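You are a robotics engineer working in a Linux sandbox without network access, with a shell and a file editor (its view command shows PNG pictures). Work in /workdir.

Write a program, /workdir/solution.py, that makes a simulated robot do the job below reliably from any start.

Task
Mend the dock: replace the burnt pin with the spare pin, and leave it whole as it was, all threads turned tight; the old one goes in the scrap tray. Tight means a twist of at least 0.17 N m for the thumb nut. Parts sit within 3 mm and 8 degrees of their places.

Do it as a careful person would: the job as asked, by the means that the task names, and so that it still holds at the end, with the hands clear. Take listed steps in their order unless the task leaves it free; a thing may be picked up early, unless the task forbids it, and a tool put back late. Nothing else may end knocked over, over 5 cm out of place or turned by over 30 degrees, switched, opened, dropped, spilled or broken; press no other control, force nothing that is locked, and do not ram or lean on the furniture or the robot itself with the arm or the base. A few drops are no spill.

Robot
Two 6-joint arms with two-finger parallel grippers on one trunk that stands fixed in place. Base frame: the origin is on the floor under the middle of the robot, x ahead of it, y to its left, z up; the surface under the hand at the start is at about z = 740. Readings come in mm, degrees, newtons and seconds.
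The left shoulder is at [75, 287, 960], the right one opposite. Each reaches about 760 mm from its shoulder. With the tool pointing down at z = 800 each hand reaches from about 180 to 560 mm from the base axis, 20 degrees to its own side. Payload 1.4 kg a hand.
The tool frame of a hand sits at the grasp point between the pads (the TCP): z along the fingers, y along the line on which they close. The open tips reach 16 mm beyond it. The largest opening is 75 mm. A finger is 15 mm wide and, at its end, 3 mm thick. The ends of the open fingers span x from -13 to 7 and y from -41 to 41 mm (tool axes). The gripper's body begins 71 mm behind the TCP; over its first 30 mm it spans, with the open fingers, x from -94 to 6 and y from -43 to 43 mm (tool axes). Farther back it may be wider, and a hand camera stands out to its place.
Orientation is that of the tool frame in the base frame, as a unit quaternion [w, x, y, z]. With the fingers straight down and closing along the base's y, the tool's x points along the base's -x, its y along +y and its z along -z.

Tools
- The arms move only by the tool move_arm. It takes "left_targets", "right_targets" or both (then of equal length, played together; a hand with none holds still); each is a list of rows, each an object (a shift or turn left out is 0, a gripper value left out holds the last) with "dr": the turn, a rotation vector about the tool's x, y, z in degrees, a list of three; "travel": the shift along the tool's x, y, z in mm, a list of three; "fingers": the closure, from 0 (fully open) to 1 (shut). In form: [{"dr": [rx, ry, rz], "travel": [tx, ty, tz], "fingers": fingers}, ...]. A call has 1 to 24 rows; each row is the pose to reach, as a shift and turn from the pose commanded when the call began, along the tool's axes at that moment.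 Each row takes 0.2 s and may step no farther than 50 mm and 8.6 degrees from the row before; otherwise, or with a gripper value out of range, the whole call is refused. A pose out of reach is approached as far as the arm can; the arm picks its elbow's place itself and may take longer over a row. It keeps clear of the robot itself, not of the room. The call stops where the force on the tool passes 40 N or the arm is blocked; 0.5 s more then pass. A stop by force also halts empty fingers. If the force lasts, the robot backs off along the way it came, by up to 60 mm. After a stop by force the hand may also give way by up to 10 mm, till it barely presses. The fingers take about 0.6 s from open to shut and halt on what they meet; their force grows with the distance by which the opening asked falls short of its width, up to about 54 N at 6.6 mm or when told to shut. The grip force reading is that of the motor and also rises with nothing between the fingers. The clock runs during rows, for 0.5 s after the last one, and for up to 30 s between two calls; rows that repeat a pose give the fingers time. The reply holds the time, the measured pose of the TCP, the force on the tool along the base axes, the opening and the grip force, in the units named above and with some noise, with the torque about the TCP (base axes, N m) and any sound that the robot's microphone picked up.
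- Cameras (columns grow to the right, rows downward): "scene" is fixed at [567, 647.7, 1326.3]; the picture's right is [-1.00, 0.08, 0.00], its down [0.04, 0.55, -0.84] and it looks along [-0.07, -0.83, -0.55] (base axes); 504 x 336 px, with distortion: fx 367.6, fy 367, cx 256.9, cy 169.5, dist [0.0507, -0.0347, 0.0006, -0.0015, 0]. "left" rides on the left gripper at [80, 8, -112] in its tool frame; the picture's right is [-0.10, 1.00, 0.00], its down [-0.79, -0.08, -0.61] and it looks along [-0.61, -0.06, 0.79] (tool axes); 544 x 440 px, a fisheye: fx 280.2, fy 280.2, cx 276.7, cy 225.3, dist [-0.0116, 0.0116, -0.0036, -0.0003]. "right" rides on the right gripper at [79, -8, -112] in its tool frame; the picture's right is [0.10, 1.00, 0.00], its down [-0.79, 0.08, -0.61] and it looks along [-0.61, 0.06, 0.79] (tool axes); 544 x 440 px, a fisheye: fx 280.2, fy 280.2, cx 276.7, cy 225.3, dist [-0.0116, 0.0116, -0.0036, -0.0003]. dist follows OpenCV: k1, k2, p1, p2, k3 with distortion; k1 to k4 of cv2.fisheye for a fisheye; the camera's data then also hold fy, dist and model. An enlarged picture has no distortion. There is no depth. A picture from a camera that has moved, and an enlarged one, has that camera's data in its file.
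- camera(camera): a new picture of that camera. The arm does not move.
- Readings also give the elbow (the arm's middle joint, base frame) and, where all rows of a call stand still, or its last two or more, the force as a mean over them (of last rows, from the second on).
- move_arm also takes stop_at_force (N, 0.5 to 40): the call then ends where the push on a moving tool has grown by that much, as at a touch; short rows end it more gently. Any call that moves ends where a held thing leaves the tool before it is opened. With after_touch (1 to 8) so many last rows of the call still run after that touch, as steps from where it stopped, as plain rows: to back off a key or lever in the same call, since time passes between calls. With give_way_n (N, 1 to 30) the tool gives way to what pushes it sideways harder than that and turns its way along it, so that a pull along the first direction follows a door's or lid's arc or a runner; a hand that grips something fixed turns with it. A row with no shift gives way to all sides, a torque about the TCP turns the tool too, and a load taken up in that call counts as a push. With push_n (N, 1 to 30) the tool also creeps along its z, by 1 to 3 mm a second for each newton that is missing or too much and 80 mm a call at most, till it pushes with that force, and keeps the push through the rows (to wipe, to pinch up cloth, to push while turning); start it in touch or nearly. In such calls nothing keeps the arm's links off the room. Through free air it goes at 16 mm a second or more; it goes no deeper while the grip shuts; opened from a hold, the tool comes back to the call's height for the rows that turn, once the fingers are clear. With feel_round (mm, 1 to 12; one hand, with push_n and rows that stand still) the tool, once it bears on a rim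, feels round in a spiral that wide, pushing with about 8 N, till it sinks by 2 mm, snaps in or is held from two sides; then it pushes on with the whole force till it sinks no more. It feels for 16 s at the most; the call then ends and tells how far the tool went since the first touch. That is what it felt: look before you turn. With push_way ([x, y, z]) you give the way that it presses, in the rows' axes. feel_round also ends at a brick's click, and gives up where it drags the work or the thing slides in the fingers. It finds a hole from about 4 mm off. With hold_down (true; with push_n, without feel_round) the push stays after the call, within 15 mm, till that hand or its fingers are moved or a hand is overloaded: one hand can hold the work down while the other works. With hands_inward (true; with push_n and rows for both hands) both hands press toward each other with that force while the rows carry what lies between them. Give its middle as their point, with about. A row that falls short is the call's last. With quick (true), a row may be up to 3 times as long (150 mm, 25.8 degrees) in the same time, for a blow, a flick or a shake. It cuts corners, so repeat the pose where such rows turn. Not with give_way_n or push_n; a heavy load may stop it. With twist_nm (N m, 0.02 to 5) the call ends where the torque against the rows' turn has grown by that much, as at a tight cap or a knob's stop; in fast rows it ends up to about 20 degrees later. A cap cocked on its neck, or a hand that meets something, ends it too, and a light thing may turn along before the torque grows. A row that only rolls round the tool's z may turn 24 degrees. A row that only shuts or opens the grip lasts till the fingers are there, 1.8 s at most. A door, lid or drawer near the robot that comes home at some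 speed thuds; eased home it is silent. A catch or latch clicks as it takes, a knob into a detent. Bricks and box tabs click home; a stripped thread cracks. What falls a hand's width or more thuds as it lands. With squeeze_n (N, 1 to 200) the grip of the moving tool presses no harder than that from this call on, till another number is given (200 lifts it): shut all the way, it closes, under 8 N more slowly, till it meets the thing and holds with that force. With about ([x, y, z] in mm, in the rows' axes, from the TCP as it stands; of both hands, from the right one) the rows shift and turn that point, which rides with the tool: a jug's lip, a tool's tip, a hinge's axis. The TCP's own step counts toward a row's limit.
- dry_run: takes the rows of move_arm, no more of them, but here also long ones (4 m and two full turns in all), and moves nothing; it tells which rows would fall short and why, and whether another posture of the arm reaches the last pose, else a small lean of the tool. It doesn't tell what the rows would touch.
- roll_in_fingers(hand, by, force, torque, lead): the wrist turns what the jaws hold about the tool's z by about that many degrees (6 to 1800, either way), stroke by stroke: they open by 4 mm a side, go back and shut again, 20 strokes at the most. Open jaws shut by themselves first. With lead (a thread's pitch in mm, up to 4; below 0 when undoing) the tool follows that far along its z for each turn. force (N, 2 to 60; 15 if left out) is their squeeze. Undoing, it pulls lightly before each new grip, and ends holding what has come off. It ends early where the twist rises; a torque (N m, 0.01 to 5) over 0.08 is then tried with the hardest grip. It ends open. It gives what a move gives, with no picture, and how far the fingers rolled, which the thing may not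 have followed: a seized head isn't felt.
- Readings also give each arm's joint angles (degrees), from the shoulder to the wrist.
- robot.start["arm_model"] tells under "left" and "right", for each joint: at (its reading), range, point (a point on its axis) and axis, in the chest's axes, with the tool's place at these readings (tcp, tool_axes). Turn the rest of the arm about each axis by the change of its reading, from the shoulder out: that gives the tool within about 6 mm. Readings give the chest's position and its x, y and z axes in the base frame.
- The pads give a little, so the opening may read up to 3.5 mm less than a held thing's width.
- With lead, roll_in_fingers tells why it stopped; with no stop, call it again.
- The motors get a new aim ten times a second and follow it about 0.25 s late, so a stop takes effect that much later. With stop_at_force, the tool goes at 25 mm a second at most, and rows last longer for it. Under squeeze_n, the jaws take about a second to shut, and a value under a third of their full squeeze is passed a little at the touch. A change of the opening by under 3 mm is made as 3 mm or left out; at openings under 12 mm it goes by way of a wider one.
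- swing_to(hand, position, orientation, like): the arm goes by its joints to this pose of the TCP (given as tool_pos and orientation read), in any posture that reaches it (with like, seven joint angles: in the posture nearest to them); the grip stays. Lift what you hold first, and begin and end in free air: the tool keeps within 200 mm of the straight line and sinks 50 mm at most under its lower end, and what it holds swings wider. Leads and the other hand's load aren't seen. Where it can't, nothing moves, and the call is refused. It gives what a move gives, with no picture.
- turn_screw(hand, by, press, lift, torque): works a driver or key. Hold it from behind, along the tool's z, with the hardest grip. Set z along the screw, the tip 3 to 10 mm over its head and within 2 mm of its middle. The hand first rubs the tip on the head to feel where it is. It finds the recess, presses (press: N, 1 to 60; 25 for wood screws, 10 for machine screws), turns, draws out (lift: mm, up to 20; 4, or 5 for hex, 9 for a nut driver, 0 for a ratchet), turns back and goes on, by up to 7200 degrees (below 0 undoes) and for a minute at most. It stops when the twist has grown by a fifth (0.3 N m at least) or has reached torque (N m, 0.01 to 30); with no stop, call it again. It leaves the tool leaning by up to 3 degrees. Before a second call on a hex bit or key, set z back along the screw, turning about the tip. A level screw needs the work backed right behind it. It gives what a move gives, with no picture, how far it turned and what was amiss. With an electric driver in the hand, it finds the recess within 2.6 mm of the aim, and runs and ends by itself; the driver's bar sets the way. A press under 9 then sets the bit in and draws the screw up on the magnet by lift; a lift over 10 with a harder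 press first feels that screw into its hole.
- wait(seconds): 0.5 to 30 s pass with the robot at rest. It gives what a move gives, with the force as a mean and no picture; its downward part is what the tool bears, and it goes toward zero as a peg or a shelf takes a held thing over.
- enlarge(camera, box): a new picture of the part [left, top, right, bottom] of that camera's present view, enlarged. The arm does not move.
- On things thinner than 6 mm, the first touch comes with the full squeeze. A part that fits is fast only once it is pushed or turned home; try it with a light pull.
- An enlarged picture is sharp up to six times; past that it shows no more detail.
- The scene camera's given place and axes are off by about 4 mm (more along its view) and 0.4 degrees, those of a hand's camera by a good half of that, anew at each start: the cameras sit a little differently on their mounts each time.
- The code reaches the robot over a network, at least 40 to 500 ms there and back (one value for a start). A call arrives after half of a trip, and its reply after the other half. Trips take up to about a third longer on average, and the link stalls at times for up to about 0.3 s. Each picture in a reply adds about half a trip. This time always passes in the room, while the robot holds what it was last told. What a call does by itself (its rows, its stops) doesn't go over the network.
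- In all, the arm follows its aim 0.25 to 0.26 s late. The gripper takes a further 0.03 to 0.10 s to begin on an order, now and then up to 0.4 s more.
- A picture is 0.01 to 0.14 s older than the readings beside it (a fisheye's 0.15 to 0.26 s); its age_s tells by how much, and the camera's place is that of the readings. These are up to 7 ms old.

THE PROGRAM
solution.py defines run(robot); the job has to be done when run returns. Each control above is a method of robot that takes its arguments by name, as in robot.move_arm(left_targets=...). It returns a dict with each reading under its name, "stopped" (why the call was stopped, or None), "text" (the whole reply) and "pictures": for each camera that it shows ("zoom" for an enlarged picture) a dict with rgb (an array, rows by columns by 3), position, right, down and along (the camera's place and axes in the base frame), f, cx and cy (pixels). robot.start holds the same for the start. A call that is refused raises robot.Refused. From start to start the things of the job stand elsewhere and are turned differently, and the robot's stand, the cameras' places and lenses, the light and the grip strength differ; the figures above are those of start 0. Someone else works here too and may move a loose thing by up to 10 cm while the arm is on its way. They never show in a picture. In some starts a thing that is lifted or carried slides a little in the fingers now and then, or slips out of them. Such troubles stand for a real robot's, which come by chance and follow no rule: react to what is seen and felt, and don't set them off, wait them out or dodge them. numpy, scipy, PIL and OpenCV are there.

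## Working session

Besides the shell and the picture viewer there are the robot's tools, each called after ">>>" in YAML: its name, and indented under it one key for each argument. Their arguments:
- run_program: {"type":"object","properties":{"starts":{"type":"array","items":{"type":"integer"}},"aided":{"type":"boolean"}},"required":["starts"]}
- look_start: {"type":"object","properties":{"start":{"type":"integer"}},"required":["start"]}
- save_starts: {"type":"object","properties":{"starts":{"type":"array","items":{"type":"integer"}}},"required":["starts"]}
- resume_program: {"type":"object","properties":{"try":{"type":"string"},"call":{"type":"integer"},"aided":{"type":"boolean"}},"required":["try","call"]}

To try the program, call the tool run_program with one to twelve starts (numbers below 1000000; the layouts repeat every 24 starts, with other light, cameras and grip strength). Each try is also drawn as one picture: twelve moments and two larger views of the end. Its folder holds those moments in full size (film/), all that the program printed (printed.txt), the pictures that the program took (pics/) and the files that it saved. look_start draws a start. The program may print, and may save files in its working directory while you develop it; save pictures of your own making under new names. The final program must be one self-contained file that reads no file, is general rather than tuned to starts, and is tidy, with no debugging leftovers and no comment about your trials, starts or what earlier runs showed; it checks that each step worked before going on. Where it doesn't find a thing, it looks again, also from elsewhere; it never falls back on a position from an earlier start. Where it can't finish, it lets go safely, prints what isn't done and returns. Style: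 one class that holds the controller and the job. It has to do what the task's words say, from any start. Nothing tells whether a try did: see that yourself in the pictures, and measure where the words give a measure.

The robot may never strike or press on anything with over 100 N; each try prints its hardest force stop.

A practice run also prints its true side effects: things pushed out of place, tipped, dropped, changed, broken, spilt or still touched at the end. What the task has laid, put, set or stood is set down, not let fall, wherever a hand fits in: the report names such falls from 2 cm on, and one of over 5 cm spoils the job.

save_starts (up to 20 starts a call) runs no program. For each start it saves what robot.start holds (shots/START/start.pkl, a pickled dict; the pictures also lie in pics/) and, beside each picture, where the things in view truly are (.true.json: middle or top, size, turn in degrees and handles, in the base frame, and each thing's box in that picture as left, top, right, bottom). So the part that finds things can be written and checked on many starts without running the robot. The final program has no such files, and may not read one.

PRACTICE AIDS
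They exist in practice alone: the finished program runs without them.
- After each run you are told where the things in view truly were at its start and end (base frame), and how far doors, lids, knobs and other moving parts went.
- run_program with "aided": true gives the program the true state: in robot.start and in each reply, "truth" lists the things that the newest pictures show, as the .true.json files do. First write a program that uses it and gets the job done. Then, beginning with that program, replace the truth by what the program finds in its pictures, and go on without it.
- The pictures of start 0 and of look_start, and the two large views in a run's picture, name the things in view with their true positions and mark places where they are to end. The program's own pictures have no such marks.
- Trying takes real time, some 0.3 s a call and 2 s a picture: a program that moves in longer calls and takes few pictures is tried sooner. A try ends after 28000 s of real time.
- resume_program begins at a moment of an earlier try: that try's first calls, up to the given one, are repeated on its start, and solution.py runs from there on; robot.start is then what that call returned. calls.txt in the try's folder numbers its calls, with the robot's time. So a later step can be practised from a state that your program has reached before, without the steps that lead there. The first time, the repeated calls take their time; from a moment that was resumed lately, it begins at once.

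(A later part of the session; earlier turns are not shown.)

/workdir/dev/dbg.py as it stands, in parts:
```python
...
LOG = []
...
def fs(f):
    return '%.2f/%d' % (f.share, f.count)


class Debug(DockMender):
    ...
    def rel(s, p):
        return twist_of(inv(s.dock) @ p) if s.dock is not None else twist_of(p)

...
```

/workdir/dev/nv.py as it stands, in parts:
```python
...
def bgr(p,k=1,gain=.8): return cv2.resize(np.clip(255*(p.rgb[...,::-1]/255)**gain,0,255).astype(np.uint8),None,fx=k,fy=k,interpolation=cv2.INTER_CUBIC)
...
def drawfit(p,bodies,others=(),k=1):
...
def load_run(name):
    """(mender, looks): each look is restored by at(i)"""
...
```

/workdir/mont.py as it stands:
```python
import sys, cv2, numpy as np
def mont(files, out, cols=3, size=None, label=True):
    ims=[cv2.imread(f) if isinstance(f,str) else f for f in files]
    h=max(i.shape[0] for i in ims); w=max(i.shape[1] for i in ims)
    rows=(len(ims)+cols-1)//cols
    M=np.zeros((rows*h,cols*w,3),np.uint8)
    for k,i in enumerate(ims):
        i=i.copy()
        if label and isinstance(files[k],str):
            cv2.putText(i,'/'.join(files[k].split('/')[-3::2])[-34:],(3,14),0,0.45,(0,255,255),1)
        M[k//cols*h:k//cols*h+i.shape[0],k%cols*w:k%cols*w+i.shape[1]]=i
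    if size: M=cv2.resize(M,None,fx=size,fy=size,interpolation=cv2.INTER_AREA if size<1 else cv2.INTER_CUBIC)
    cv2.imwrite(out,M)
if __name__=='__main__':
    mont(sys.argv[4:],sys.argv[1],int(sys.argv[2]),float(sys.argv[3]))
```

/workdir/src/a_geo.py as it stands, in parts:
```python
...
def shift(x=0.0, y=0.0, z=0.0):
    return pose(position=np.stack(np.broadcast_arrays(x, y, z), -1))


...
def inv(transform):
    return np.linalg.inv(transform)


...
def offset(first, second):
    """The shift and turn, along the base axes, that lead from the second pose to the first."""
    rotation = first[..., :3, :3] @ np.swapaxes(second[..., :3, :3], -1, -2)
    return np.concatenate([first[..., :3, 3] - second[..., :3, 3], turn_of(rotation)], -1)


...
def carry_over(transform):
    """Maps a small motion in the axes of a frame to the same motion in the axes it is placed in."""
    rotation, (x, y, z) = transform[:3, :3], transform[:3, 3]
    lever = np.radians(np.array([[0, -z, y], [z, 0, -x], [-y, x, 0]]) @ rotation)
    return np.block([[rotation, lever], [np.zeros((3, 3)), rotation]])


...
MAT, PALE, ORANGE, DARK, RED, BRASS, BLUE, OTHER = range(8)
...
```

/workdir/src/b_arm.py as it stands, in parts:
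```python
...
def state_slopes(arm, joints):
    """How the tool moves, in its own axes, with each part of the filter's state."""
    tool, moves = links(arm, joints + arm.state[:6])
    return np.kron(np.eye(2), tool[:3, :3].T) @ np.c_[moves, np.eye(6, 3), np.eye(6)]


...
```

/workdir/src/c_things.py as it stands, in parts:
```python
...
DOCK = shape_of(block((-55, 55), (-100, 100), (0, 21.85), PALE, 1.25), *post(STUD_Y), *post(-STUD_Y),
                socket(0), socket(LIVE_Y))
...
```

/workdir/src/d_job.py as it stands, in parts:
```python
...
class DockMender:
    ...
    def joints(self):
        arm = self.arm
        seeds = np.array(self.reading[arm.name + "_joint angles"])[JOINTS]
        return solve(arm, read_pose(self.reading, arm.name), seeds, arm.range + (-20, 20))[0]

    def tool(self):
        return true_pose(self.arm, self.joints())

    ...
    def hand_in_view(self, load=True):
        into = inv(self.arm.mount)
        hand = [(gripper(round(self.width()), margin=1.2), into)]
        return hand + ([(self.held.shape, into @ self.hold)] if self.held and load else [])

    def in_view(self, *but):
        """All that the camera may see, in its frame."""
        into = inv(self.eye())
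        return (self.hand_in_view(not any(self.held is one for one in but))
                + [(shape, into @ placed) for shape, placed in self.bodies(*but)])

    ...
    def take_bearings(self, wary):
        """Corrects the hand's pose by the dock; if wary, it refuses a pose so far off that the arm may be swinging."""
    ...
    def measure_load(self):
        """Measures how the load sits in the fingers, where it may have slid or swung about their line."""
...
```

```bash
cd /workdir; grep -v "travel\|  load\|  measure" runs/019_start27/printed.txt | cut -c1-230 | head -90
```

```text
 158   366    1 r ===== 3 take off the ring 
 161   371   17 r   ranked ring 174 [(0.48, [-3, -71, 39, 26, -17, 36]), (0.47, [-4, -71, 42, 29, -5, -6])]
 162   371   27 r   ranked ring 12 [(0.77, [-6, -71, 44, 30, -9, 9]), (0.62, [-7, -72, 44, -6, -46, 172])]
 162   371   29 r plan ring right final cost 2.6 w7 from p[-58.6 -78.7  63.4] h84 l30 to p[-239.4  184.3   25.7] h75 l-1 tilt 0 1.1s
 170   398   46 r   lower ok 4 z [-0.3  1.  -0.4  0.2] miss [-0.5 -0.4  0.2 -0.   0.1 -0. ] lead [-1.1 -0.4 -2.8] F[ 0.  -0.8  1. ] T[0.0, -0.01, 0.0] w25.9
 172   402   51 r   rise 26 -> 23 True F[ 0.7 -0.3 -1.4] T[-0.01, 0.03, 0.01] w7.7
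 175   410   63 r   dock 1 0.67/6 ok [0. 0. 0. 0. 0. 0.] 
 180   417   73 r   press -> 2.5 z [-0.4 -2.5 -6.5] miss [-0.6 -1.2 -6.5 -0.4  0.2  0. ] F[0.2 0.2 3.7] T[0.04, 0.03, -0.02] w7.7
 185   424   83 r ===== 4 take off the bridge 
 185   424   83 r plan bridge right final cost 2.8 w48 from p[ 0.1 -4.5 73.1] h-270 l22 to p[-71.1 225.   19.1] h-270 l22 tilt 0 0.6s
 193   442  100 r   lower ok 4 z [-3.1 -0.   2.2  1.1] miss [ 0.2 -0.5  1.1  0.1 -0.2  0. ] lead [ 0.1 -0.7 -3.9] F[-0.3  0.   0.6] T[-0.02, 0.0, 0.02] w67.5
 195   447  107 r   rise 52 -> 45 True F[ 0.6 -0.2 -1.8] T[0.01, 0.02, -0.03] w47.6
 198   453  119 r   dock 1 0.00/0 ok [0. 0. 0. 0. 0. 0.] 
 199   453  122 r   dock 2 0.00/0 ok [0. 0. 0. 0. 0. 0.] 
 202   459  129 r   press -> 3.1 z [-1.4 -6.2] miss [-1.7 -0.1 -6.2 -0.   0.1 -0. ] F[-1.1 -0.8  2.6] T[-0.04, 0.08, -0.01] w47.6
 206   466  136 r   dock 1 0.00/0 ok [0. 0. 0. 0. 0. 0.] 
 207   466  138 r   dock 2 0.00/0 ok [0. 0. 0. 0. 0. 0.] 
 207   466  139 r ===== 5 put the burnt pin in the scrap tray 
 207   466  141 r plan burnt pin left final cost 3.4 w14 from p[-2.   7.5 57.6] h-75 l45 to p[ 58.3 312.8  33.1] h-15 l45 tilt 0 2.0s
 216   490  162 l   lower ok 4 z [-6.3  0.9  4.3  2.3] miss [-0.3  0.3  2.3  0.1  0.1  0.2] lead [-1.7 -2.6 -4. ] F[ 0.7 -0.2 -0.5] T[-0.01, -0.02, 0.0] w28.0
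 218   494  166 l   rise 40 -> 34 True F[ 1.9 -1.2 -0.3] T[0.02, 0.04, -0.02] w12.6
 221   501  176 l   dock 1 0.61/39 ok [-2.4 -1.2  3.9 -0.4  0.  -0.1] 
 222   501  178 l   dock 2 0.61/39 ok [ 0.2 -0.5  0.   0.   0.  -0. ] 
 222   501  178 l plan burnt pin left final cost 0.5 w14  to p[ 53.8 304.2  37.4] h-15 l41 tilt 1 0.2s
 225   507  184 l   dock 1 0.58/37 ok [ 0.5  0.1  0.6 -0.1  0.   0.1] 
 226   507  186 l   dock 2 0.58/37 ok [0.  0.5 0.1 0.  0.  0. ] 
 230   515  194 l   press -> 1.9 z [ 1.5 -1.5 -5.9] miss [-4.1  0.3 -5.9  0.4  1.1  0.1] F[-0.2  0.   1. ] T[0.03, 0.02, -0.01] w12.6
 234   522  201 l   dock 1 0.67/37 ok [ 0.8  0.5 -0.6  0.1  0.1  0. ] 
 235   522  202 l   dock 2 0.65/36 ok [ 0.3 -0.1 -0.2  0.  -0.   0. ] 
 235   522  203 l ===== 6 fit the spare pin 
 235   522  203 l plan spare pin right final cost 2.5 w14 from p[126.1  10.4  33.5] h17 l30 to p[ 0.  -5.8 58.9] h-270 l30 tilt 0 0.5s
 239   536  214 r   dock 1 0.96/67 ok [-0.6 -2.1 -1.5 -0.  -0.1 -0.2] 
 244   544  220 r   lower ok 4 z [-3.3 -0.8  1.2 -2.9] miss [-1.4 -0.3 -2.9 -0.2  0.2 -0.1] lead [-1.2  0.1 -3.2] F[ 0.  -0.4 -0.6] T[-0.01, 0.04, 0.02] w27.6
 246   548  223 r   rise 22 -> 17 True F[0.3 0.3 0.3] T[0.01, -0.01, -0.02] w12.2
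 254   561  239 r   lower ok 4 z [ 1.6 -0.1 -1.6  0.1] miss [-0.2 -0.   0.1 -0.1 -0.  -0.1] lead [ 0.1  1.1 -2.3] F[-1.8 -1.3  0.8] T[0.01, -0.02, 0.02] w12.2
 262   573  256 r   lower ok 5 z [ 4.4 -1.7  1.2 -0.1 -0.5] miss [ 0.2 -0.7 -0.5  0.2  0.  -0.2] lead [ 0.2 -0.4 -3.2] F[0.6 1.  0.7] T[0.01, 0.0, -0.01] w12.2
 271   585  271 r   press -> 0.1 z [-2.8 -2.1 -1.  -3.7 -4.1] miss [-0.1 -0.6 -4.1 -0.2 -0.   0.1] F[0.  0.  3.2] T[0.01, 0.04, 0.03] w12.2
 271   585  271 r   insert True [ 0.1  0.7 22.1  0.2 -0.1 89.9]
 276   591  280 r ===== 7 fit the bridge 
 276   591  280 r plan bridge right final cost 0.5 w48 from p[-69.  225.7  22.8] h-270 l22 to p[ 0.  -4.7 73.1] h-270 l22 tilt 0 0.4s
 279   599  287 r   dock 1 0.00/0 ok [0. 0. 0. 0. 0. 0.] 
 280   599  288 r   dock 2 0.00/0 ok [0. 0. 0. 0. 0. 0.] 
 284   607  293 r   lower ok 4 z [-1.7  1.1  0.8 -0.9] miss [ 0.4 -0.6 -0.9 -0.1 -0.1 -0.2] lead [-1.5  0.9 -3.9] F[0.4 0.1 0.4] T[0.0, -0.02, -0.01] w68.2
 286   611  297 r   rise 22 -> 13 True F[-0.2 -0.3 -1.2] T[0.0, 0.02, 0.0] w47.6
 295   625  315 r   lower ok 5 z [11.4  5.9  3.1 -1.7 -2.8] miss [-1.4 -1.1 -2.8 -0.3  0.5 -0.1] lead [1.9 0.8 2.4] F[1.3 0.6 0.1] T[-0.01, 0.04, 0.01] w47.6
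 304   637  332 r   lower ok 5 z [ 7.  -0.6  2.5 -0.  -2.5] miss [-1.   0.5 -2.5 -0.   0.4  0.2] lead [1.5 0.9 3.1] F[ 1.2  0.9 -1.5] T[0.0, -0.05, -0.02] w47.6
 313   649  348 r   lower ok 5 z [ 5.5 -1.4 -1.5 -1.6 -2. ] miss [-0.3 -0.4 -2.  -0.2  0.1 -0.2] lead [1.4 0.7 0.7] F[-0.1  0.  -0.6] T[-0.01, -0.03, -0.01] w47.6
 320   658  360 r   press -> 27.7 z [-2.4 -6.9] miss [-0.  -0.2 -6.9 -0.1  0.1  0.3] F[0.2 0.1 5.8] T[-0.11, -0.05, 0.06] w47.6
   !! stopped in row 2 (right hand): the force on the tool changed by as much as was asked; the commanded pose now lies on the row's line, as far along as the tool got | right joints allow a turn about the tool's z of: [200.0, -40
 322   676  383 r   feel 1.2 stopped in row 2 (right hand): the force on the tool changed by as much as was asked; the commanded pose now lies on the row's line, as far along as the tool got F[-0.6 -0.5 -1.1] T[0.02, 0.01, 0.01] w
 323   677  384 r   press -> 29.2 z [-5.2] miss [-1.6 -2.  -5.2 -1.2  0.3  0.2] F[-1.7 -1.   0.6] T[0.16, 0.03, 0.02] w47.6
   !! stopped in row 2 (right hand): the force on the tool changed by as much as was asked; the commanded pose now lies on the row's line, as far along as the tool got | right joints allow a turn about the tool's z of: [200.0, -40
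 325   696  408 r   feel -0.8 stopped in row 2 (right hand): the force on the tool changed by as much as was asked; the commanded pose now lies on the row's line, as far along as the tool got F[ 0.2 -0.5 -0.5] T[0.04, 0.03, -0.01]
 327   699  411 r   press -> 27.8 z [-4.6 -9.4] miss [-2.6 -1.5 -9.4 -1.3  0.7  0.3] F[-0.1 -1.1  2.8] T[0.32, 0.02, 0.05] w47.6
   !! stopped in row 2 (right hand): it sank and bears again, or is held from two sides; the commanded pose is now the measured one | right joints allow a turn about the tool's z of: [200.0, -40.0] the right tool went since the fi
 328   714  435 r   feel -5.4 stopped in row 2 (right hand): it sank and bears again, or is held from two sides; the commanded pose is now the measured one F[ 0.1 -0.8 -1.1] T[0.02, -0.01, 0.02] w47.6
 329   716  437 r   press -> 22.6 z [-5.2] miss [-1.7 -2.6 -5.2 -0.9  0.7  0.6] F[-2.1  0.   0. ] T[0.07, -0.03, -0.02] w47.6
 329   716  437 r   insert False [ 2.   2.9 76.7  0.9 -0.7 -0.6]
 330   719  441 r   rise 29 -> 26 True F[ 0.1  0.4 -1.5] T[-0.01, -0.02, -0.01] w47.6
 330   719  441 r plan bridge right final cost 0.3 w48  to p[-0.1 -3.5 73.3] h90 l22 tilt 0 0.0s
 338   729  458 r   lower ok 4 z [ 1.4  0.5  0.1 -0.6] miss [-1.2 -0.5 -0.6  0.  -0.   0.2] lead [3.3 0.8 2.3] F[-0.6 -1.  -1.3] T[0.0, 0.03, 0.02] w47.6
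 347   741  477 r   lower ok 5 z [ 9.1  2.9 -1.1  0.9 -2.2] miss [-0.3 -0.2 -2.2  0.1  0.2 -0. ] lead [3.6 0.3 4.5] F[ 0.5 -0.4 -1.6] T[-0.02, -0.02, 0.02] w47.6
 355   751  491 r   press -> 27.9 z [ -3.9  -5.6 -10.1] miss [  0.1   0.  -10.1  -0.    0.1  -0. ] F[0.3 0.2 5.7] T[-0.1, 0.01, 0.01] w47.6
   !! stopped in row 2 (right hand): the force on the tool changed by as much as was asked; the commanded pose now lies on the row's line, as far along as the tool got | right joints allow a turn about the tool's z of: [200.0, -40
 357   769  512 r   feel 0.8 stopped in row 2 (right hand): the force on the tool changed by as much as was asked; the commanded pose now lies on the row's line, as far along as the tool got F[ 0.6 -0.6 -0.4] T[0.03, 0.04, 0.0] w4
 358   770  513 r   press -> 29.4 z [-5.6] miss [-2.2 -1.  -5.6 -1.1  0.9 -0.1] F[-2.1  0.2 -0.4] T[0.05, -0.04, -0.03] w47.6
   !! stopped in row 2 (right hand): the force on the tool changed by as much as was asked; the commanded pose now lies on the row's line, as far along as the tool got | right joints allow a turn about the tool's z of: [200.0, -40
 360   789  533 r   feel -0.6 stopped in row 2 (right hand): the force on the tool changed by as much as was asked; the commanded pose now lies on the row's line, as far along as the tool got F[-1.2 -0.1 -0.3] T[0.02, 0.01, 0.0] w
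 361   791  535 r   press -> 31.0 z [-7.2] miss [-3.6  0.1 -7.2 -1.1  1.3 -0.3] F[-1.3 -1.4  1. ] T[0.14, 0.02, 0.02] w47.6
   !! stopped in row 2 (right hand): the force on the tool changed by as much as was asked; the commanded pose now lies on the row's line, as far along as the tool got | right joints allow a turn about the tool's z of: [200.0, -40
 363   810  553 r   feel -2.7 stopped in row 2 (right hand): the force on the tool changed by as much as was asked; the commanded pose now lies on the row's line, as far along as the tool got F[ 0.9  0.3 -1. ] T[-0.01, 0.04, -0.01
 364   811  555 r   press -> 29.4 z [-6.2] miss [-3.6 -0.3 -6.2 -1.4  1.1  0. ] F[-1.6 -1.4 -1.1] T[0.11, -0.03, 0.04] w47.6
 364   811  555 r   insert False [ 3.9  0.8 83.5  1.4 -1.1 -0. ]
 365   813  557 r   rise 22 -> 22 True F[ 0.9 -0.2 -1.5] T[-0.02, -0.01, 0.05] w47.6
 365   813  557 r plan bridge right final cost 0.2 w48  to p[-0. -3. 73.] h-270 l20 tilt 0 0.0s
 373   824  570 r   lower ok 4 z [-1.6  0.4 -0.8 -1.1] miss [-0.3  0.2 -1.1  0.1  0.1 -0. ] lead [-0.4  2.1  3. ] F[ 0.3  0.6 -0.5] T[0.0, -0.02, 0.02] w47.6
 380   833  582 r   press -> 27.6 z [-4.5 -9.4] miss [-0.1  0.6 -9.4  0.   0.2  0.3] F[0. 0. 5.] T[-0.16, 0.02, -0.02] w47.6
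   !! stopped in row 2 (right hand): the force on the tool changed by as much as was asked; the commanded pose now lies on the row's line, as far along as the tool got | right joints allow a turn about the tool's z of: [200.0, -40
 382   851  602 r   feel 0.2 stopped in row 2 (right hand): the force on the tool changed by as much as was asked; the commanded pose now lies on the row's line, as far along as the tool got F[-3.   0.1 -0.5] T[-0.02, -0.03, -0.02
 383   853  604 r   press -> 29.7 z [-6.9] miss [-0.2 -3.3 -6.9 -1.2  0.5  0.4] F[-2.8 -1.6  1.6] T[0.13, -0.04, 0.07] w47.6
   !! stopped in row 2 (right hand): it sank and bears again, or is held from two sides; the commanded pose is now the measured one | right joints allow a turn about the tool's z of: [200.0, -40.0] the right tool went since the fi
 384   869  622 r   feel -28.4 stopped in row 2 (right hand): it sank and bears again, or is held from two sides; the commanded pose is now the measured one F[ 0.2 -0.1 -1.6] T[0.0, -0.01, 0.02] w47.6
 385   870  624 r   press -> 1.7 z [-5.4] miss [-0.4 -5.4 -5.4 -2.   0.4 -0.1] F[-0.6 -0.7 -0.4] T[0.11, -0.01, -0.02] w47.6
 385   870  624 r   insert True [ 0.5  6.1 55.8  2.  -0.4  0.1]
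 390   877  632 r   dock 2 0.89/258 ok [-0.4 -4.4 -0.  -0.1 -0.3  0. ] 
 390   877  632 r ===== 8 fit the ring 
 390   877  633 r plan ring right final cost 0.1 w7 from p[-236.9  193.    27.5] h60 l15 to p[-45.1  22.   88.5] h60 l15 tilt 0 0.9s
 398   894  647 r   lower ok 4 z [-5.  -0.4 -0.5 -0.3] miss [ 0.3 -0.1 -0.3 -0.  -0.1  0. ] lead [ 1.   1.1 -1.9] F[0.4 0.2 0. ] T[0.05, 0.05, 0.01] w26.2
 400   897  651 r   rise 22 -> 20 True F[-0.6 -0.1  0.1] T[-0.01, 0.01, 0.01] w7.3
 408   911  669 r   lower ok 4 z [0.9 0.8 1.4 0.9] miss [ 0.   1.1  0.9 -0.  -0.1  0.1] lead [ 2.5  1.1 -0.3] F[ 0.2  0.2 -0.7] T[0.0, 0.04, 0.06] w7.3
```

View /workdir/runs/019_start27/film.png

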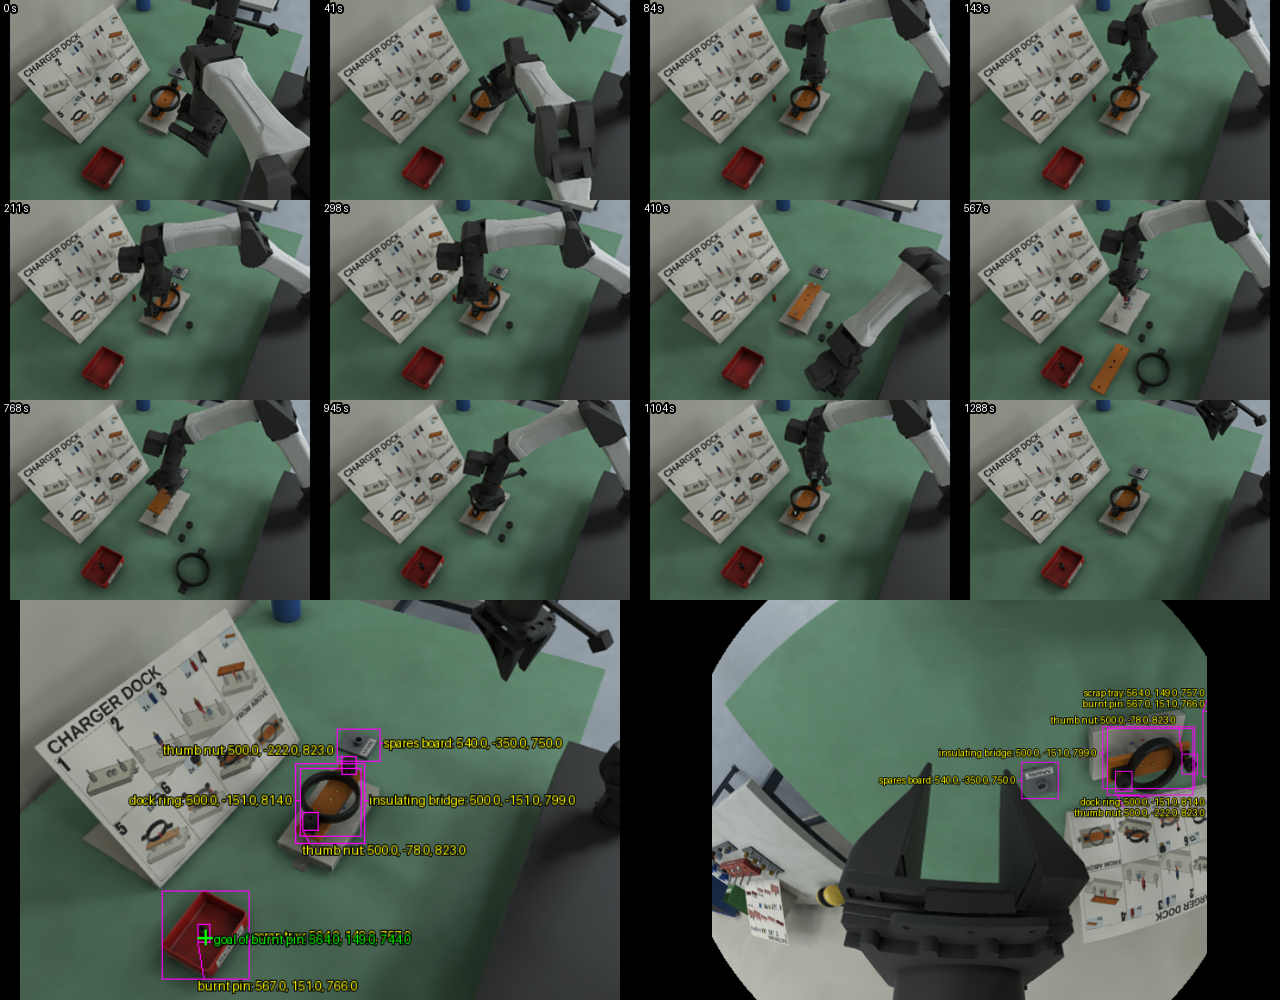

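```bash
cd /workdir; awk '$1>=276 && $1<=392' runs/019_start27/printed.txt | cut -c1-200 | grep -v '!!'; grep "went since" runs/019_start27/printed.txt | cut -c150-500
```

```text
 276   591  280 r   measure spare pin 0.75/129 [ 0.1  0.1 21.4 -0.5  0.5 90. ] by [ 0.1 -0.6 -0.6]
 276   591  280 r ===== 7 fit the bridge 
 276   591  280 r plan bridge right final cost 0.5 w48 from p[-69.  225.7  22.8] h-270 l22 to p[ 0.  -4.7 73.1] h-270 l22 tilt 0 0.4s
 276   591  280 r travel p[-69.  225.7  56.8] h-270 l22 q [ 44  61  55  49  76 -44]
 279   599  287 r   dock 1 0.00/0 ok [0. 0. 0. 0. 0. 0.] 
 280   599  288 r   dock 2 0.00/0 ok [0. 0. 0. 0. 0. 0.] 
 280   599  289 r   measure bridge 0.99/287 [-69.8 230.8   2.9   0.2  -0.2   0.1] by [-0.8  0.3 -0.8]
 284   607  293 r   lower ok 4 z [-1.7  1.1  0.8 -0.9] miss [ 0.4 -0.6 -0.9 -0.1 -0.1 -0.2] lead [-1.5  0.9 -3.9] F[0.4 0.1 0.4] T[0.0, -0.02, -0.01] w68.2
 286   611  297 r   rise 22 -> 13 True F[-0.2 -0.3 -1.2] T[0.0, 0.02, 0.0] w47.6
 286   611  297 r travel p[  0.   -4.7 125.1] h-270 l22 q [ 17  44  69  61  71 -73]
 290   616  307 r   load ['0.98/244'] [-0.1 -0.3  0.3  0.2 -0.1 -0.1] at [-3.6 -1.  99.3 -1.1  1.   0.2]
 295   625  315 r   lower ok 5 z [11.4  5.9  3.1 -1.7 -2.8] miss [-1.4 -1.1 -2.8 -0.3  0.5 -0.1] lead [1.9 0.8 2.4] F[1.3 0.6 0.1] T[-0.01, 0.04, 0.01] w47.6
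 299   627  322 r   load ['0.99/639'] [-0.1  0.3 -0.2 -0.5 -0.1  0.1] at [ 1.4  1.  89.   0.3  0.2  0.2]
 304   637  332 r   lower ok 5 z [ 7.  -0.6  2.5 -0.  -2.5] miss [-1.   0.5 -2.5 -0.   0.4  0.2] lead [1.5 0.9 3.1] F[ 1.2  0.9 -1.5] T[0.0, -0.05, -0.02] w47.6
 308   639  338 r   load ['0.98/634'] [ 0.  -0.   0.1  0.  -0.   0. ] at [ 0.7  0.3 88.5 -0.1 -0.3 -0.1]
 313   649  348 r   lower ok 5 z [ 5.5 -1.4 -1.5 -1.6 -2. ] miss [-0.3 -0.4 -2.  -0.2  0.1 -0.2] lead [1.4 0.7 0.7] F[-0.1  0.  -0.6] T[-0.01, -0.03, -0.01] w47.6
 317   651  355 r   load ['0.98/617'] [-0.  0.  0. -0.  0.  0.] at [ 0.3  0.5 87.8  0.2 -0.1  0.2]
 320   658  360 r   press -> 27.7 z [-2.4 -6.9] miss [-0.  -0.2 -6.9 -0.1  0.1  0.3] F[0.2 0.1 5.8] T[-0.11, -0.05, 0.06] w47.6
 322   676  383 r   feel 1.2 stopped in row 2 (right hand): the force on the tool changed by as much as was asked; the commanded pose now lies on the row's line, as far along as the tool got F[-0.6 -0
 323   677  384 r   press -> 29.2 z [-5.2] miss [-1.6 -2.  -5.2 -1.2  0.3  0.2] F[-1.7 -1.   0.6] T[0.16, 0.03, 0.02] w47.6
 325   696  408 r   feel -0.8 stopped in row 2 (right hand): the force on the tool changed by as much as was asked; the commanded pose now lies on the row's line, as far along as the tool got F[ 0.2 -
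 327   699  411 r   press -> 27.8 z [-4.6 -9.4] miss [-2.6 -1.5 -9.4 -1.3  0.7  0.3] F[-0.1 -1.1  2.8] T[0.32, 0.02, 0.05] w47.6
 328   714  435 r   feel -5.4 stopped in row 2 (right hand): it sank and bears again, or is held from two sides; the commanded pose is now the measured one F[ 0.1 -0.8 -1.1] T[0.02, -0.01, 0.02] w47.6
 329   716  437 r   press -> 22.6 z [-5.2] miss [-1.7 -2.6 -5.2 -0.9  0.7  0.6] F[-2.1  0.   0. ] T[0.07, -0.03, -0.02] w47.6
 329   716  437 r   insert False [ 2.   2.9 76.7  0.9 -0.7 -0.6]
 330   719  441 r   rise 29 -> 26 True F[ 0.1  0.4 -1.5] T[-0.01, -0.02, -0.01] w47.6
 330   719  441 r plan bridge right final cost 0.3 w48  to p[-0.1 -3.5 73.3] h90 l22 tilt 0 0.0s
 330   719  441 r travel p[ -0.1  -3.5 125.3] h90 l22 q [ 16  43  71  60  71 -73]
 334   722  450 r   load ['0.98/244'] [-0.3 -0.3 -0.1  0.7 -2.4  0.1] at [ -3.1   1.3 103.8   2.3   0.4  -0.7]
 338   729  458 r   lower ok 4 z [ 1.4  0.5  0.1 -0.6] miss [-1.2 -0.5 -0.6  0.  -0.   0.2] lead [3.3 0.8 2.3] F[-0.6 -1.  -1.3] T[0.0, 0.03, 0.02] w47.6
 342   731  466 r   load ['0.98/632'] [-0.1  0.3 -0.2 -0.4 -0.1 -0. ] at [ 0.7  0.6 87.2  0.1  0.4  0. ]
 347   741  477 r   lower ok 5 z [ 9.1  2.9 -1.1  0.9 -2.2] miss [-0.3 -0.2 -2.2  0.1  0.2 -0. ] lead [3.6 0.3 4.5] F[ 0.5 -0.4 -1.6] T[-0.02, -0.02, 0.02] w47.6
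 351   743  484 r   load ['0.98/608'] [-0.  0.  0.  0.  0.  0.] at [-0.1  0.2 88.5 -0.1 -0.2  0. ]
 355   751  491 r   press -> 27.9 z [ -3.9  -5.6 -10.1] miss [  0.1   0.  -10.1  -0.    0.1  -0. ] F[0.3 0.2 5.7] T[-0.1, 0.01, 0.01] w47.6
 357   769  512 r   feel 0.8 stopped in row 2 (right hand): the force on the tool changed by as much as was asked; the commanded pose now lies on the row's line, as far along as the tool got F[ 0.6 -0
 358   770  513 r   press -> 29.4 z [-5.6] miss [-2.2 -1.  -5.6 -1.1  0.9 -0.1] F[-2.1  0.2 -0.4] T[0.05, -0.04, -0.03] w47.6
 360   789  533 r   feel -0.6 stopped in row 2 (right hand): the force on the tool changed by as much as was asked; the commanded pose now lies on the row's line, as far along as the tool got F[-1.2 -
 361   791  535 r   press -> 31.0 z [-7.2] miss [-3.6  0.1 -7.2 -1.1  1.3 -0.3] F[-1.3 -1.4  1. ] T[0.14, 0.02, 0.02] w47.6
 363   810  553 r   feel -2.7 stopped in row 2 (right hand): the force on the tool changed by as much as was asked; the commanded pose now lies on the row's line, as far along as the tool got F[ 0.9  
 364   811  555 r   press -> 29.4 z [-6.2] miss [-3.6 -0.3 -6.2 -1.4  1.1  0. ] F[-1.6 -1.4 -1.1] T[0.11, -0.03, 0.04] w47.6
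 364   811  555 r   insert False [ 3.9  0.8 83.5  1.4 -1.1 -0. ]
 365   813  557 r   rise 22 -> 22 True F[ 0.9 -0.2 -1.5] T[-0.02, -0.01, 0.05] w47.6
 365   813  557 r plan bridge right final cost 0.2 w48  to p[-0. -3. 73.] h-270 l20 tilt 0 0.0s
 365   813  557 r travel p[ -0.  -3. 125.] h-270 l20 q [ 17  43  70  60  74 -72]
 369   817  564 r   load ['0.98/242'] [ 0.2 -0.3 -0.4  0.6  3.1  0. ] at [  1.8  -2.9 108.4  -3.2  -1.   -0.1]
 373   824  570 r   lower ok 4 z [-1.6  0.4 -0.8 -1.1] miss [-0.3  0.2 -1.1  0.1  0.1 -0. ] lead [-0.4  2.1  3. ] F[ 0.3  0.6 -0.5] T[0.0, -0.02, 0.02] w47.6
 377   826  576 r   load ['0.98/625'] [-0.1  0.3 -0.2 -0.5 -0.   0.1] at [-0.4 -0.3 87.  -0.1  0.4  0.2]
 380   833  582 r   press -> 27.6 z [-4.5 -9.4] miss [-0.1  0.6 -9.4  0.   0.2  0.3] F[0. 0. 5.] T[-0.16, 0.02, -0.02] w47.6
 382   851  602 r   feel 0.2 stopped in row 2 (right hand): the force on the tool changed by as much as was asked; the commanded pose now lies on the row's line, as far along as the tool got F[-3.   0
 383   853  604 r   press -> 29.7 z [-6.9] miss [-0.2 -3.3 -6.9 -1.2  0.5  0.4] F[-2.8 -1.6  1.6] T[0.13, -0.04, 0.07] w47.6
 384   869  622 r   feel -28.4 stopped in row 2 (right hand): it sank and bears again, or is held from two sides; the commanded pose is now the measured one F[ 0.2 -0.1 -1.6] T[0.0, -0.01, 0.02] w47.6
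 385   870  624 r   press -> 1.7 z [-5.4] miss [-0.4 -5.4 -5.4 -2.   0.4 -0.1] F[-0.6 -0.7 -0.4] T[0.11, -0.01, -0.02] w47.6
 385   870  624 r   insert True [ 0.5  6.1 55.8  2.  -0.4  0.1]
 390   877  632 r   dock 2 0.89/258 ok [-0.4 -4.4 -0.  -0.1 -0.3  0. ] 
 390   877  632 r   measure bridge 0.99/278 [-0.4  0.9 54.2 -0.3 -0.5 -0.1] by [-0.8 -5.2 -1.6]
 390   877  632 r ===== 8 fit the ring 
 390   877  633 r plan ring right final cost 0.1 w7 from p[-236.9  193.    27.5] h60 l15 to p[-45.1  22.   88.5] h60 l15 tilt 0 0.9s
 390   877  633 r travel p[-236.9  193.    61.5] h60 l15 q [ 60  35 101  30  92  -1]
low a turn about the tool's z of: [200.0, -40.0] the right tool went since the first touch: [-2.1, 2.7, -5.8] stopped in row 2 (right hand): it sank and bears again, or is held from two sides; the commanded pose is now the measured one
low a turn about the tool's z of: [200.0, -40.0] the right tool went since the first touch: [0.5, 4.4, -29.2] stopped in row 2 (right hand): it sank and bears again, or is held from two sides; the commanded pose is now the measured one
```

```bash
cd /workdir/dev; export OMP_NUM_THREADS=1; cat > t1.py <<'E'
from nv import *
import nv
m,L,at=load_run('019_start27')
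print([l['n'] for l in L])
ims=[]
for n in (315,349,375):
    l=at(n); print(l['n'],len(m.pictures))
    for p in m.pictures:
        im=bgr(p); ims.append(cv2.resize(im,(500,int(500*im.shape[0]/im.shape[1]))))
        cv2.imwrite(f'/tmp/i{len(ims)}.png',ims[-1])
H=max(i.shape[0] for i in ims)
ims=[np.pad(i,((0,H-i.shape[0]),(0,0),(0,0))) for i in ims]
cv2.imwrite('/tmp/a.png',np.vstack([np.hstack(ims[i:i+3]) for i in range(0,9,3)]))
E
python3 t1.py
```

```text
[161, 165, 175, 184, 188, 198, 206, 211, 221, 225, 234, 239, 249, 256, 264, 275, 279, 289, 297, 306, 315, 333, 340, 349, 368, 375, 389, 393, 403, 410, 425, 429, 439, 446, 455, 459, 496, 500, 510, 517, 526, 530, 569]
315 3
349 3
375 3
```

View /tmp/a.png

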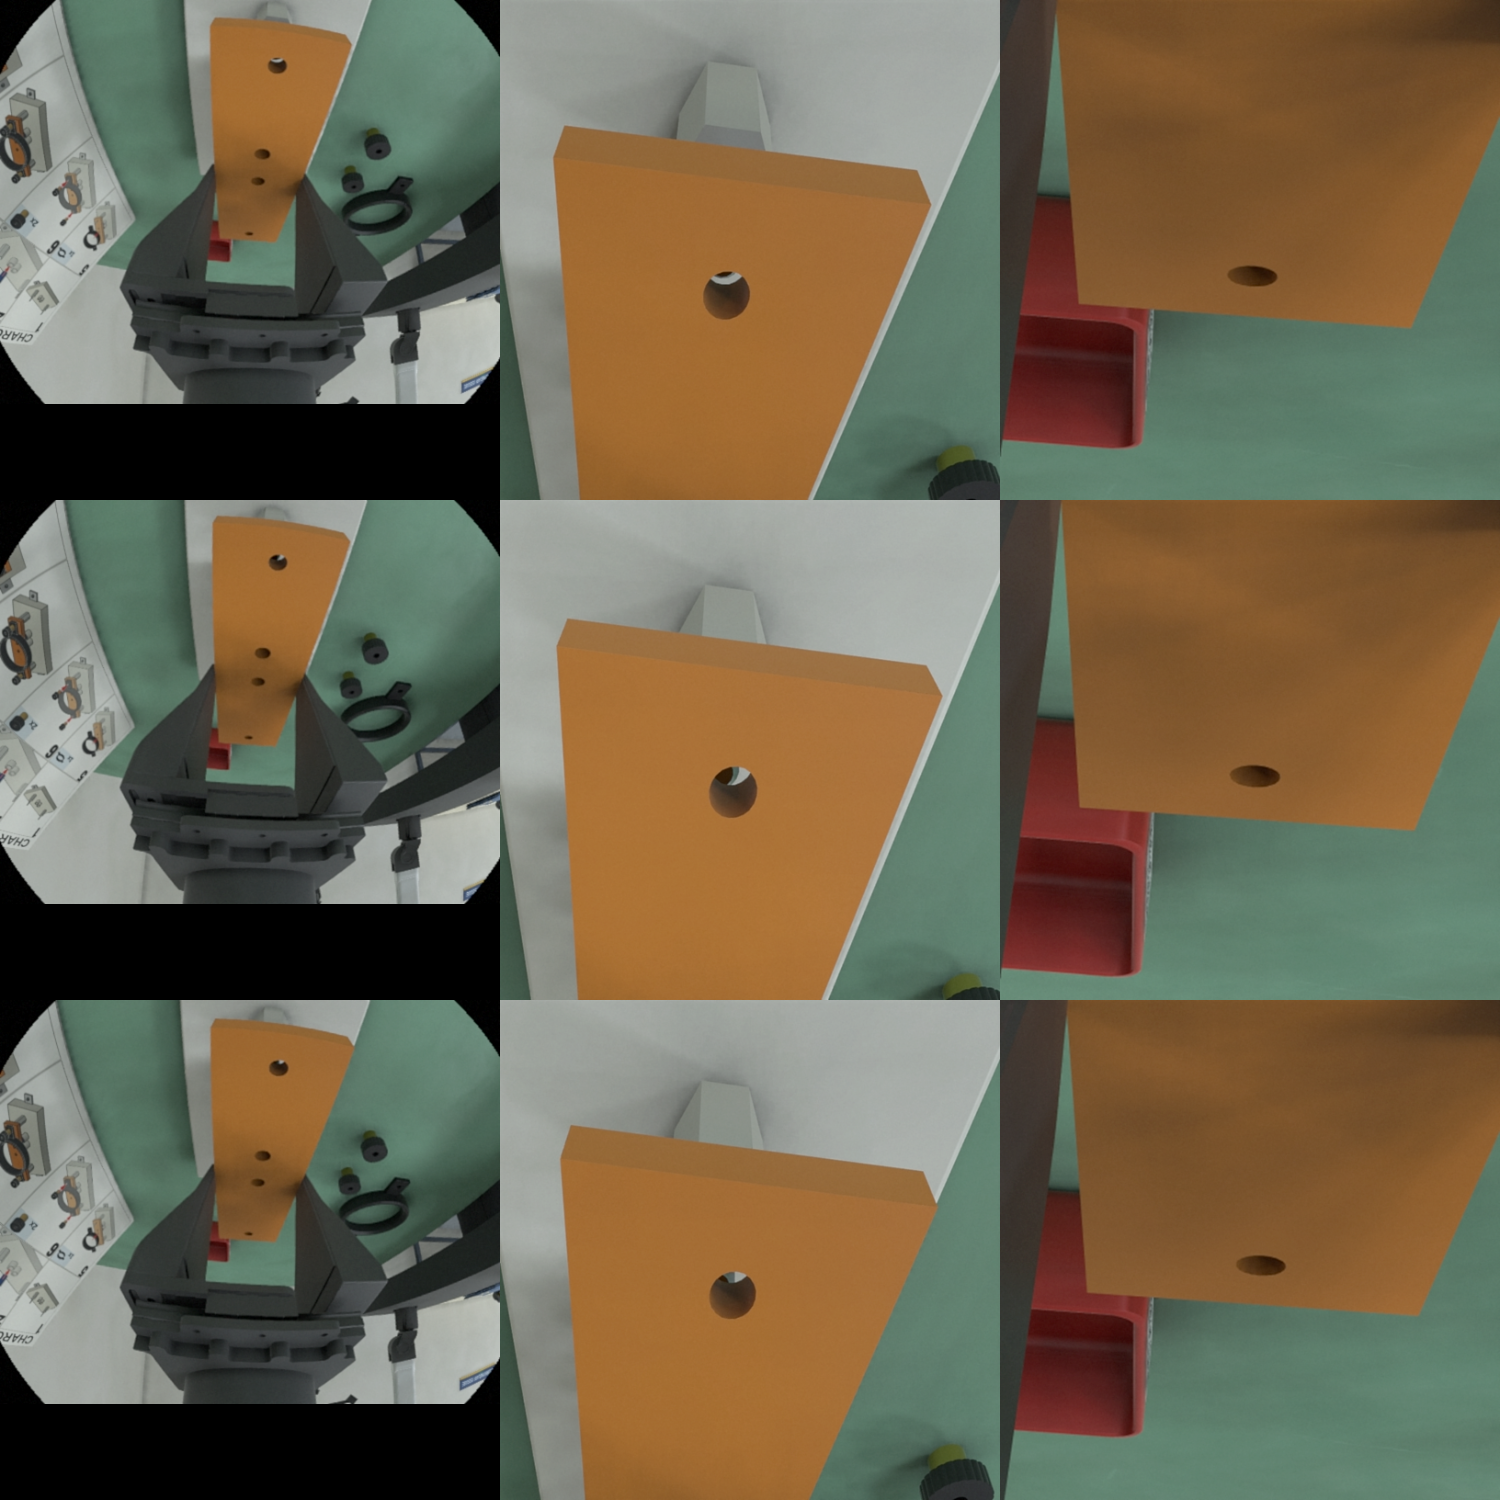

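```bash
cd /workdir/dev; export OMP_NUM_THREADS=1; sed -n 328,345p ../src/a_geo.py; cat > t2.py <<'E'
from nv import *
import nv,sys
m,L,at=load_run(sys.argv[1])
G=vars(nv)
posts=[s for s in DOCK.solids[1:5] if not s.round]
def cov_of():
    s=state_slopes(m.arm,m.joints()); C=s@m.arm.covariance@s.T; o=carry_over(inv(m.dock)@m.tool()); 
    o=carry_over(shift(z=-80)@inv(m.dock)@m.tool()); return np.sqrt(np.diag(o@C@o.T))
ims=[]
for l in L:
    out=[]
    for steel in (0,1):
        for s in posts: s.colour=BLUE+2 if steel else PALE
        at(l['n'])
        if m.dock is None or not m.arm.calibrated: break
        for p in m.pictures: p.colours=np.concatenate([p.colours,p.colours[:1]*0,p.colours[1:2]])
        b=m.tool(); P=m.pictures; m.pictures=P[:1]; m.say=lambda *a:None
        m.take_bearings(False); m.pictures=P
        if m.held: m.measure_load()
        m.take_bearings(False); f=LOG[-1][1]
        out.append((fs(f),m.rel(m.tool())[:3],cov_of()[:3]))
    if out: print(l['n'],m.held.name if m.held else '-',out[0][0],out[1][0],'diff',out[1][1]-out[0][1],'sig',out[0][2],out[1][2],flush=True)
E
python3 t2.py 019_start27
```

```text
# ---------------------------------------------------------------- fitting shapes to pictures

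def edges_of(picture, shape, placed, others):
    """The borders between two colours that a body should show in a picture, as points of its shape."""
    eye, focal = inv(placed)[:3, 3], picture.focal[0]
    found = [outline(solid, eye, min(5 * size(solid.centre - eye) / focal, solid.radius / 4))
             for solid in shape.solids if solid.colour != OTHER]
    points, tangents = (np.vstack(part) for part in zip(*found))
    keep = inside(picture, project(picture, apply(placed, points)), 6)
    points, tangents, seen = points[keep], tangents[keep], apply(placed, points[keep])
    across = unit(np.cross(seen, tangents @ placed[:3, :3].T)) * size(seen)[:, None] / focal
    rays = unit(np.concatenate([seen + across * pixels for pixels in (-3.0, -0.05, 0.05, 3.0)]))
    depth, colour = (part.reshape(4, -1) for part in cast([(shape, placed), *others], rays))
    keep = ((np.abs(depth[1:3].min(0) - size(seen)) < 1.0 + 0.002 * size(seen)) & (colour[1] != colour[2])
            & (colour[0] == colour[1]) & (colour[2] == colour[3]) & (colour != OTHER).all(0))
    return Record(picture=picture, points=points[keep], across=across[keep] @ placed[:3, :3],
                  before=colour[1, keep], after=colour[2, keep])
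Traceback (most recent call last):
  File "/workdir/dev/t2.py", line 20, in <module>
    m.take_bearings(False); f=LOG[-1][1]
                              ^^^
NameError: name 'LOG' is not defined
```

```bash
cd /workdir/dev; export OMP_NUM_THREADS=1; sed -i 's/^G=vars(nv)/LOG,fs=nv.LOG,nv.fs/' t2.py; time python3 t2.py 019_start27
```

```text
161 - 0.78/306 0.77/321 diff [-0.01 -0.02 -0.06] sig [0.21 0.24 0.28] [0.2  0.21 0.27]
165 - 0.90/188 0.89/218 diff [-0.01  0.03 -0.02] sig [0.22 0.21 0.25] [0.21 0.2  0.25]
175 ring 0.82/14 0.76/16 diff [0. 0. 0.] sig [2.89 3.   2.78] [2.89 3.   2.78]
184 - 0.85/17 0.85/17 diff [0. 0. 0.] sig [3.03 3.17 2.95] [3.03 3.17 2.95]
188 - 0.95/594 0.95/600 diff [ 0.   -0.01 -0.  ] sig [0.09 0.12 0.11] [0.09 0.11 0.11]
198 bridge 0.00/0 0.00/0 diff [0. 0. 0.] sig [2.88 2.41 2.4 ] [2.88 2.41 2.4 ]
206 - 0.00/0 0.00/0 diff [0. 0. 0.] sig [3.06 2.55 2.57] [3.06 2.55 2.57]
211 - 0.91/543 0.88/636 diff [ 0.03 -0.   -0.05] sig [0.07 0.16 0.1 ] [0.04 0.13 0.09]
221 burnt pin 0.61/39 0.68/56 diff [-0.01 -0.73 -0.36] sig [1.04 2.68 0.77] [0.86 2.07 0.65]
225 burnt pin 0.58/37 0.72/59 diff [ 0.47  1.22 -0.38] sig [1.05 2.54 0.69] [0.81 1.85 0.7 ]
234 - 0.65/36 0.72/49 diff [-0.27  0.08 -0.02] sig [1.04 2.23 0.69] [0.91 1.98 0.64]
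239 - 0.96/67 0.96/67 diff [-0. -0.  0.] sig [0.62 1.65 1.42] [0.62 1.65 1.42]
249 spare pin 0.91/369 0.91/447 diff [-0.01  0.05 -0.02] sig [0.09 0.28 0.14] [0.05 0.15 0.12]
256 spare pin 0.82/393 0.81/452 diff [-0.11  0.   -0.01] sig [0.05 0.11 0.11] [0.06 0.1  0.1 ]
264 spare pin 0.83/411 0.84/474 diff [-0.04  0.01 -0.01] sig [0.08 0.1  0.11] [0.06 0.09 0.11]
275 - 0.84/388 0.84/502 diff [-0.05  0.02  0.  ] sig [0.1  0.1  0.13] [0.06 0.09 0.12]
279 - 0.00/0 0.00/0 diff [0. 0. 0.] sig [2.81 2.36 2.36] [2.81 2.36 2.36]
289 bridge 0.93/123 0.88/161 diff [-0.74 -0.2   0.01] sig [0.4  0.26 0.29] [0.22 0.2  0.31]
297 bridge 0.98/177 0.91/242 diff [-0.61 -1.55  0.02] sig [0.42 0.52 0.16] [0.16 0.1  0.11]
306 bridge 0.99/204 0.96/264 diff [-0.62 -3.33 -0.02] sig [0.44 0.49 0.15] [0.19 0.1  0.11]
315 bridge 0.98/181 0.79/232 diff [-0.43  1.44  0.03] sig [0.45 0.51 0.16] [0.13 0.09 0.11]
333 bridge 0.78/95 0.71/124 diff [-0.15 -2.07 -0.04] sig [0.48 0.53 0.38] [0.26 0.25 0.31]
340 bridge 0.98/182 0.82/197 diff [-0.18 -1.67 -0.01] sig [0.48 0.53 0.17] [0.31 0.15 0.13]
349 bridge 0.98/167 0.81/182 diff [ 0.04 -1.47 -0.02] sig [0.49 0.51 0.17] [0.32 0.16 0.13]
368 bridge 0.73/94 0.70/113 diff [-0.2  -0.8  -0.01] sig [0.5  0.49 0.4 ] [0.34 0.42 0.4 ]
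375 bridge 0.97/117 0.78/150 diff [-0.56 -1.56 -0.07] sig [0.51 0.58 0.33] [0.24 0.24 0.3 ]
389 - 0.89/258 0.88/270 diff [ 0.09 -0.7  -0.05] sig [0.1  0.33 0.14] [0.09 0.15 0.13]
393 - 0.74/51 0.74/63 diff [ 0.55 -0.02 -0.15] sig [1.06 0.28 0.62] [0.96 0.26 0.61]
403 ring 0.89/241 0.89/241 diff [0. 0. 0.] sig [0.25 0.13 0.3 ] [0.25 0.13 0.3 ]
410 ring 0.91/243 0.91/242 diff [0. 0. 0.] sig [0.26 0.18 0.21] [0.26 0.18 0.21]
425 - 0.90/303 0.90/303 diff [0. 0. 0.] sig [0.19 0.11 0.21] [0.19 0.11 0.21]
429 - 0.86/158 0.87/177 diff [-0.    0.05 -0.04] sig [0.25 0.24 0.21] [0.25 0.22 0.21]
439 thumb nut 0.92/604 0.92/607 diff [ 0. -0. -0.] sig [0.12 0.09 0.16] [0.12 0.08 0.16]
446 thumb nut 0.92/593 0.91/596 diff [-0.   -0.05  0.  ] sig [0.15 0.1  0.14] [0.15 0.1  0.14]
455 - 0.94/609 0.94/622 diff [ 0.11 -0.34 -0.03] sig [0.16 0.19 0.14] [0.16 0.09 0.14]
459 - 0.90/683 0.90/703 diff [-0.05 -0.03 -0.01] sig [0.17 0.2  0.14] [0.16 0.12 0.14]
496 - 0.92/695 0.92/695 diff [0. 0. 0.] sig [0.16 0.14 0.15] [0.16 0.14 0.15]
500 - 0.98/233 0.95/248 diff [ 0.02  0.07 -0.09] sig [0.23 0.32 0.23] [0.22 0.25 0.22]
510 thumb nut 0.95/517 0.95/517 diff [0. 0. 0.] sig [0.17 0.09 0.18] [0.17 0.09 0.18]
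517 thumb nut 0.93/589 0.93/589 diff [0. 0. 0.] sig [0.18 0.13 0.16] [0.18 0.13 0.16]
526 - 0.92/478 0.92/478 diff [0. 0. 0.] sig [0.21 0.25 0.18] [0.21 0.25 0.18]
530 - 0.85/646 0.85/646 diff [0. 0. 0.] sig [0.18 0.14 0.16] [0.18 0.14 0.16]
569 - 0.94/763 0.94/788 diff [-0.15 -0.25  0.08] sig [0.16 0.13 0.14] [0.14 0.08 0.13]
real	1m25.196s
user	1m23.022s
sys	0m0.564s
```

```bash
cd /workdir/dev; export OMP_NUM_THREADS=1; cat > t3.py <<'E'
from nv import *
import nv,sys
m,L,at=load_run(sys.argv[1])
LOG,fs=nv.LOG,nv.fs
posts=[s for s in DOCK.solids[1:5] if not s.round]
steel=int(sys.argv[2])
for s in posts: s.colour=BLUE+2 if steel else PALE
rows=[]
for n in map(int,sys.argv[3:]):
    at(n)
    for p in m.pictures: p.colours=np.concatenate([p.colours,p.colours[:1]*0,p.colours[1:2]])
    b=m.tool(); P=m.pictures; m.pictures=P[:1]
    m.take_bearings(False); m.pictures=P
    if m.held: m.measure_load()
    m.take_bearings(False); print(n,offset(m.tool(),b))
    B=m.in_view(); k=len(m.hand_in_view())
    ims=[drawfit(p,B[k:],B[:k]) for p in m.pictures]
    ims=[cv2.resize(im,(620,500)) if i==0 else cv2.resize(im,(500,500)) for i,im in enumerate(ims)]
    rows.append(np.hstack(ims))
W=max(r.shape[1] for r in rows)
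cv2.imwrite('/tmp/a.png',np.vstack([np.pad(r,((0,0),(0,W-r.shape[1]),(0,0))) for r in rows]))
E
python3 t3.py 019_start27 0 289 297 306
```

```text
   0   616    1 r   load ['0.98/244'] [-0.13 -0.3   0.3   0.24 -0.09 -0.1 ] at [-3.57 -1.02 99.3  -1.12  0.99  0.2 ]
289 [ 0.17  0.21 -0.43 -0.07  0.04  0.03]
   0   627    2 r   load ['0.99/639'] [-0.09  0.3  -0.24 -0.53 -0.08  0.05] at [ 1.37  0.99 88.98  0.32  0.17  0.18]
297 [ 0.43  1.19 -0.08  0.03  0.08 -0.03]
   0   639    3 r   load ['0.98/634'] [ 0.01 -0.01  0.08  0.03 -0.01  0.01] at [ 0.74  0.28 88.48 -0.11 -0.31 -0.15]
306 [ 0.35  1.4  -0.   -0.01  0.13 -0.05]
```

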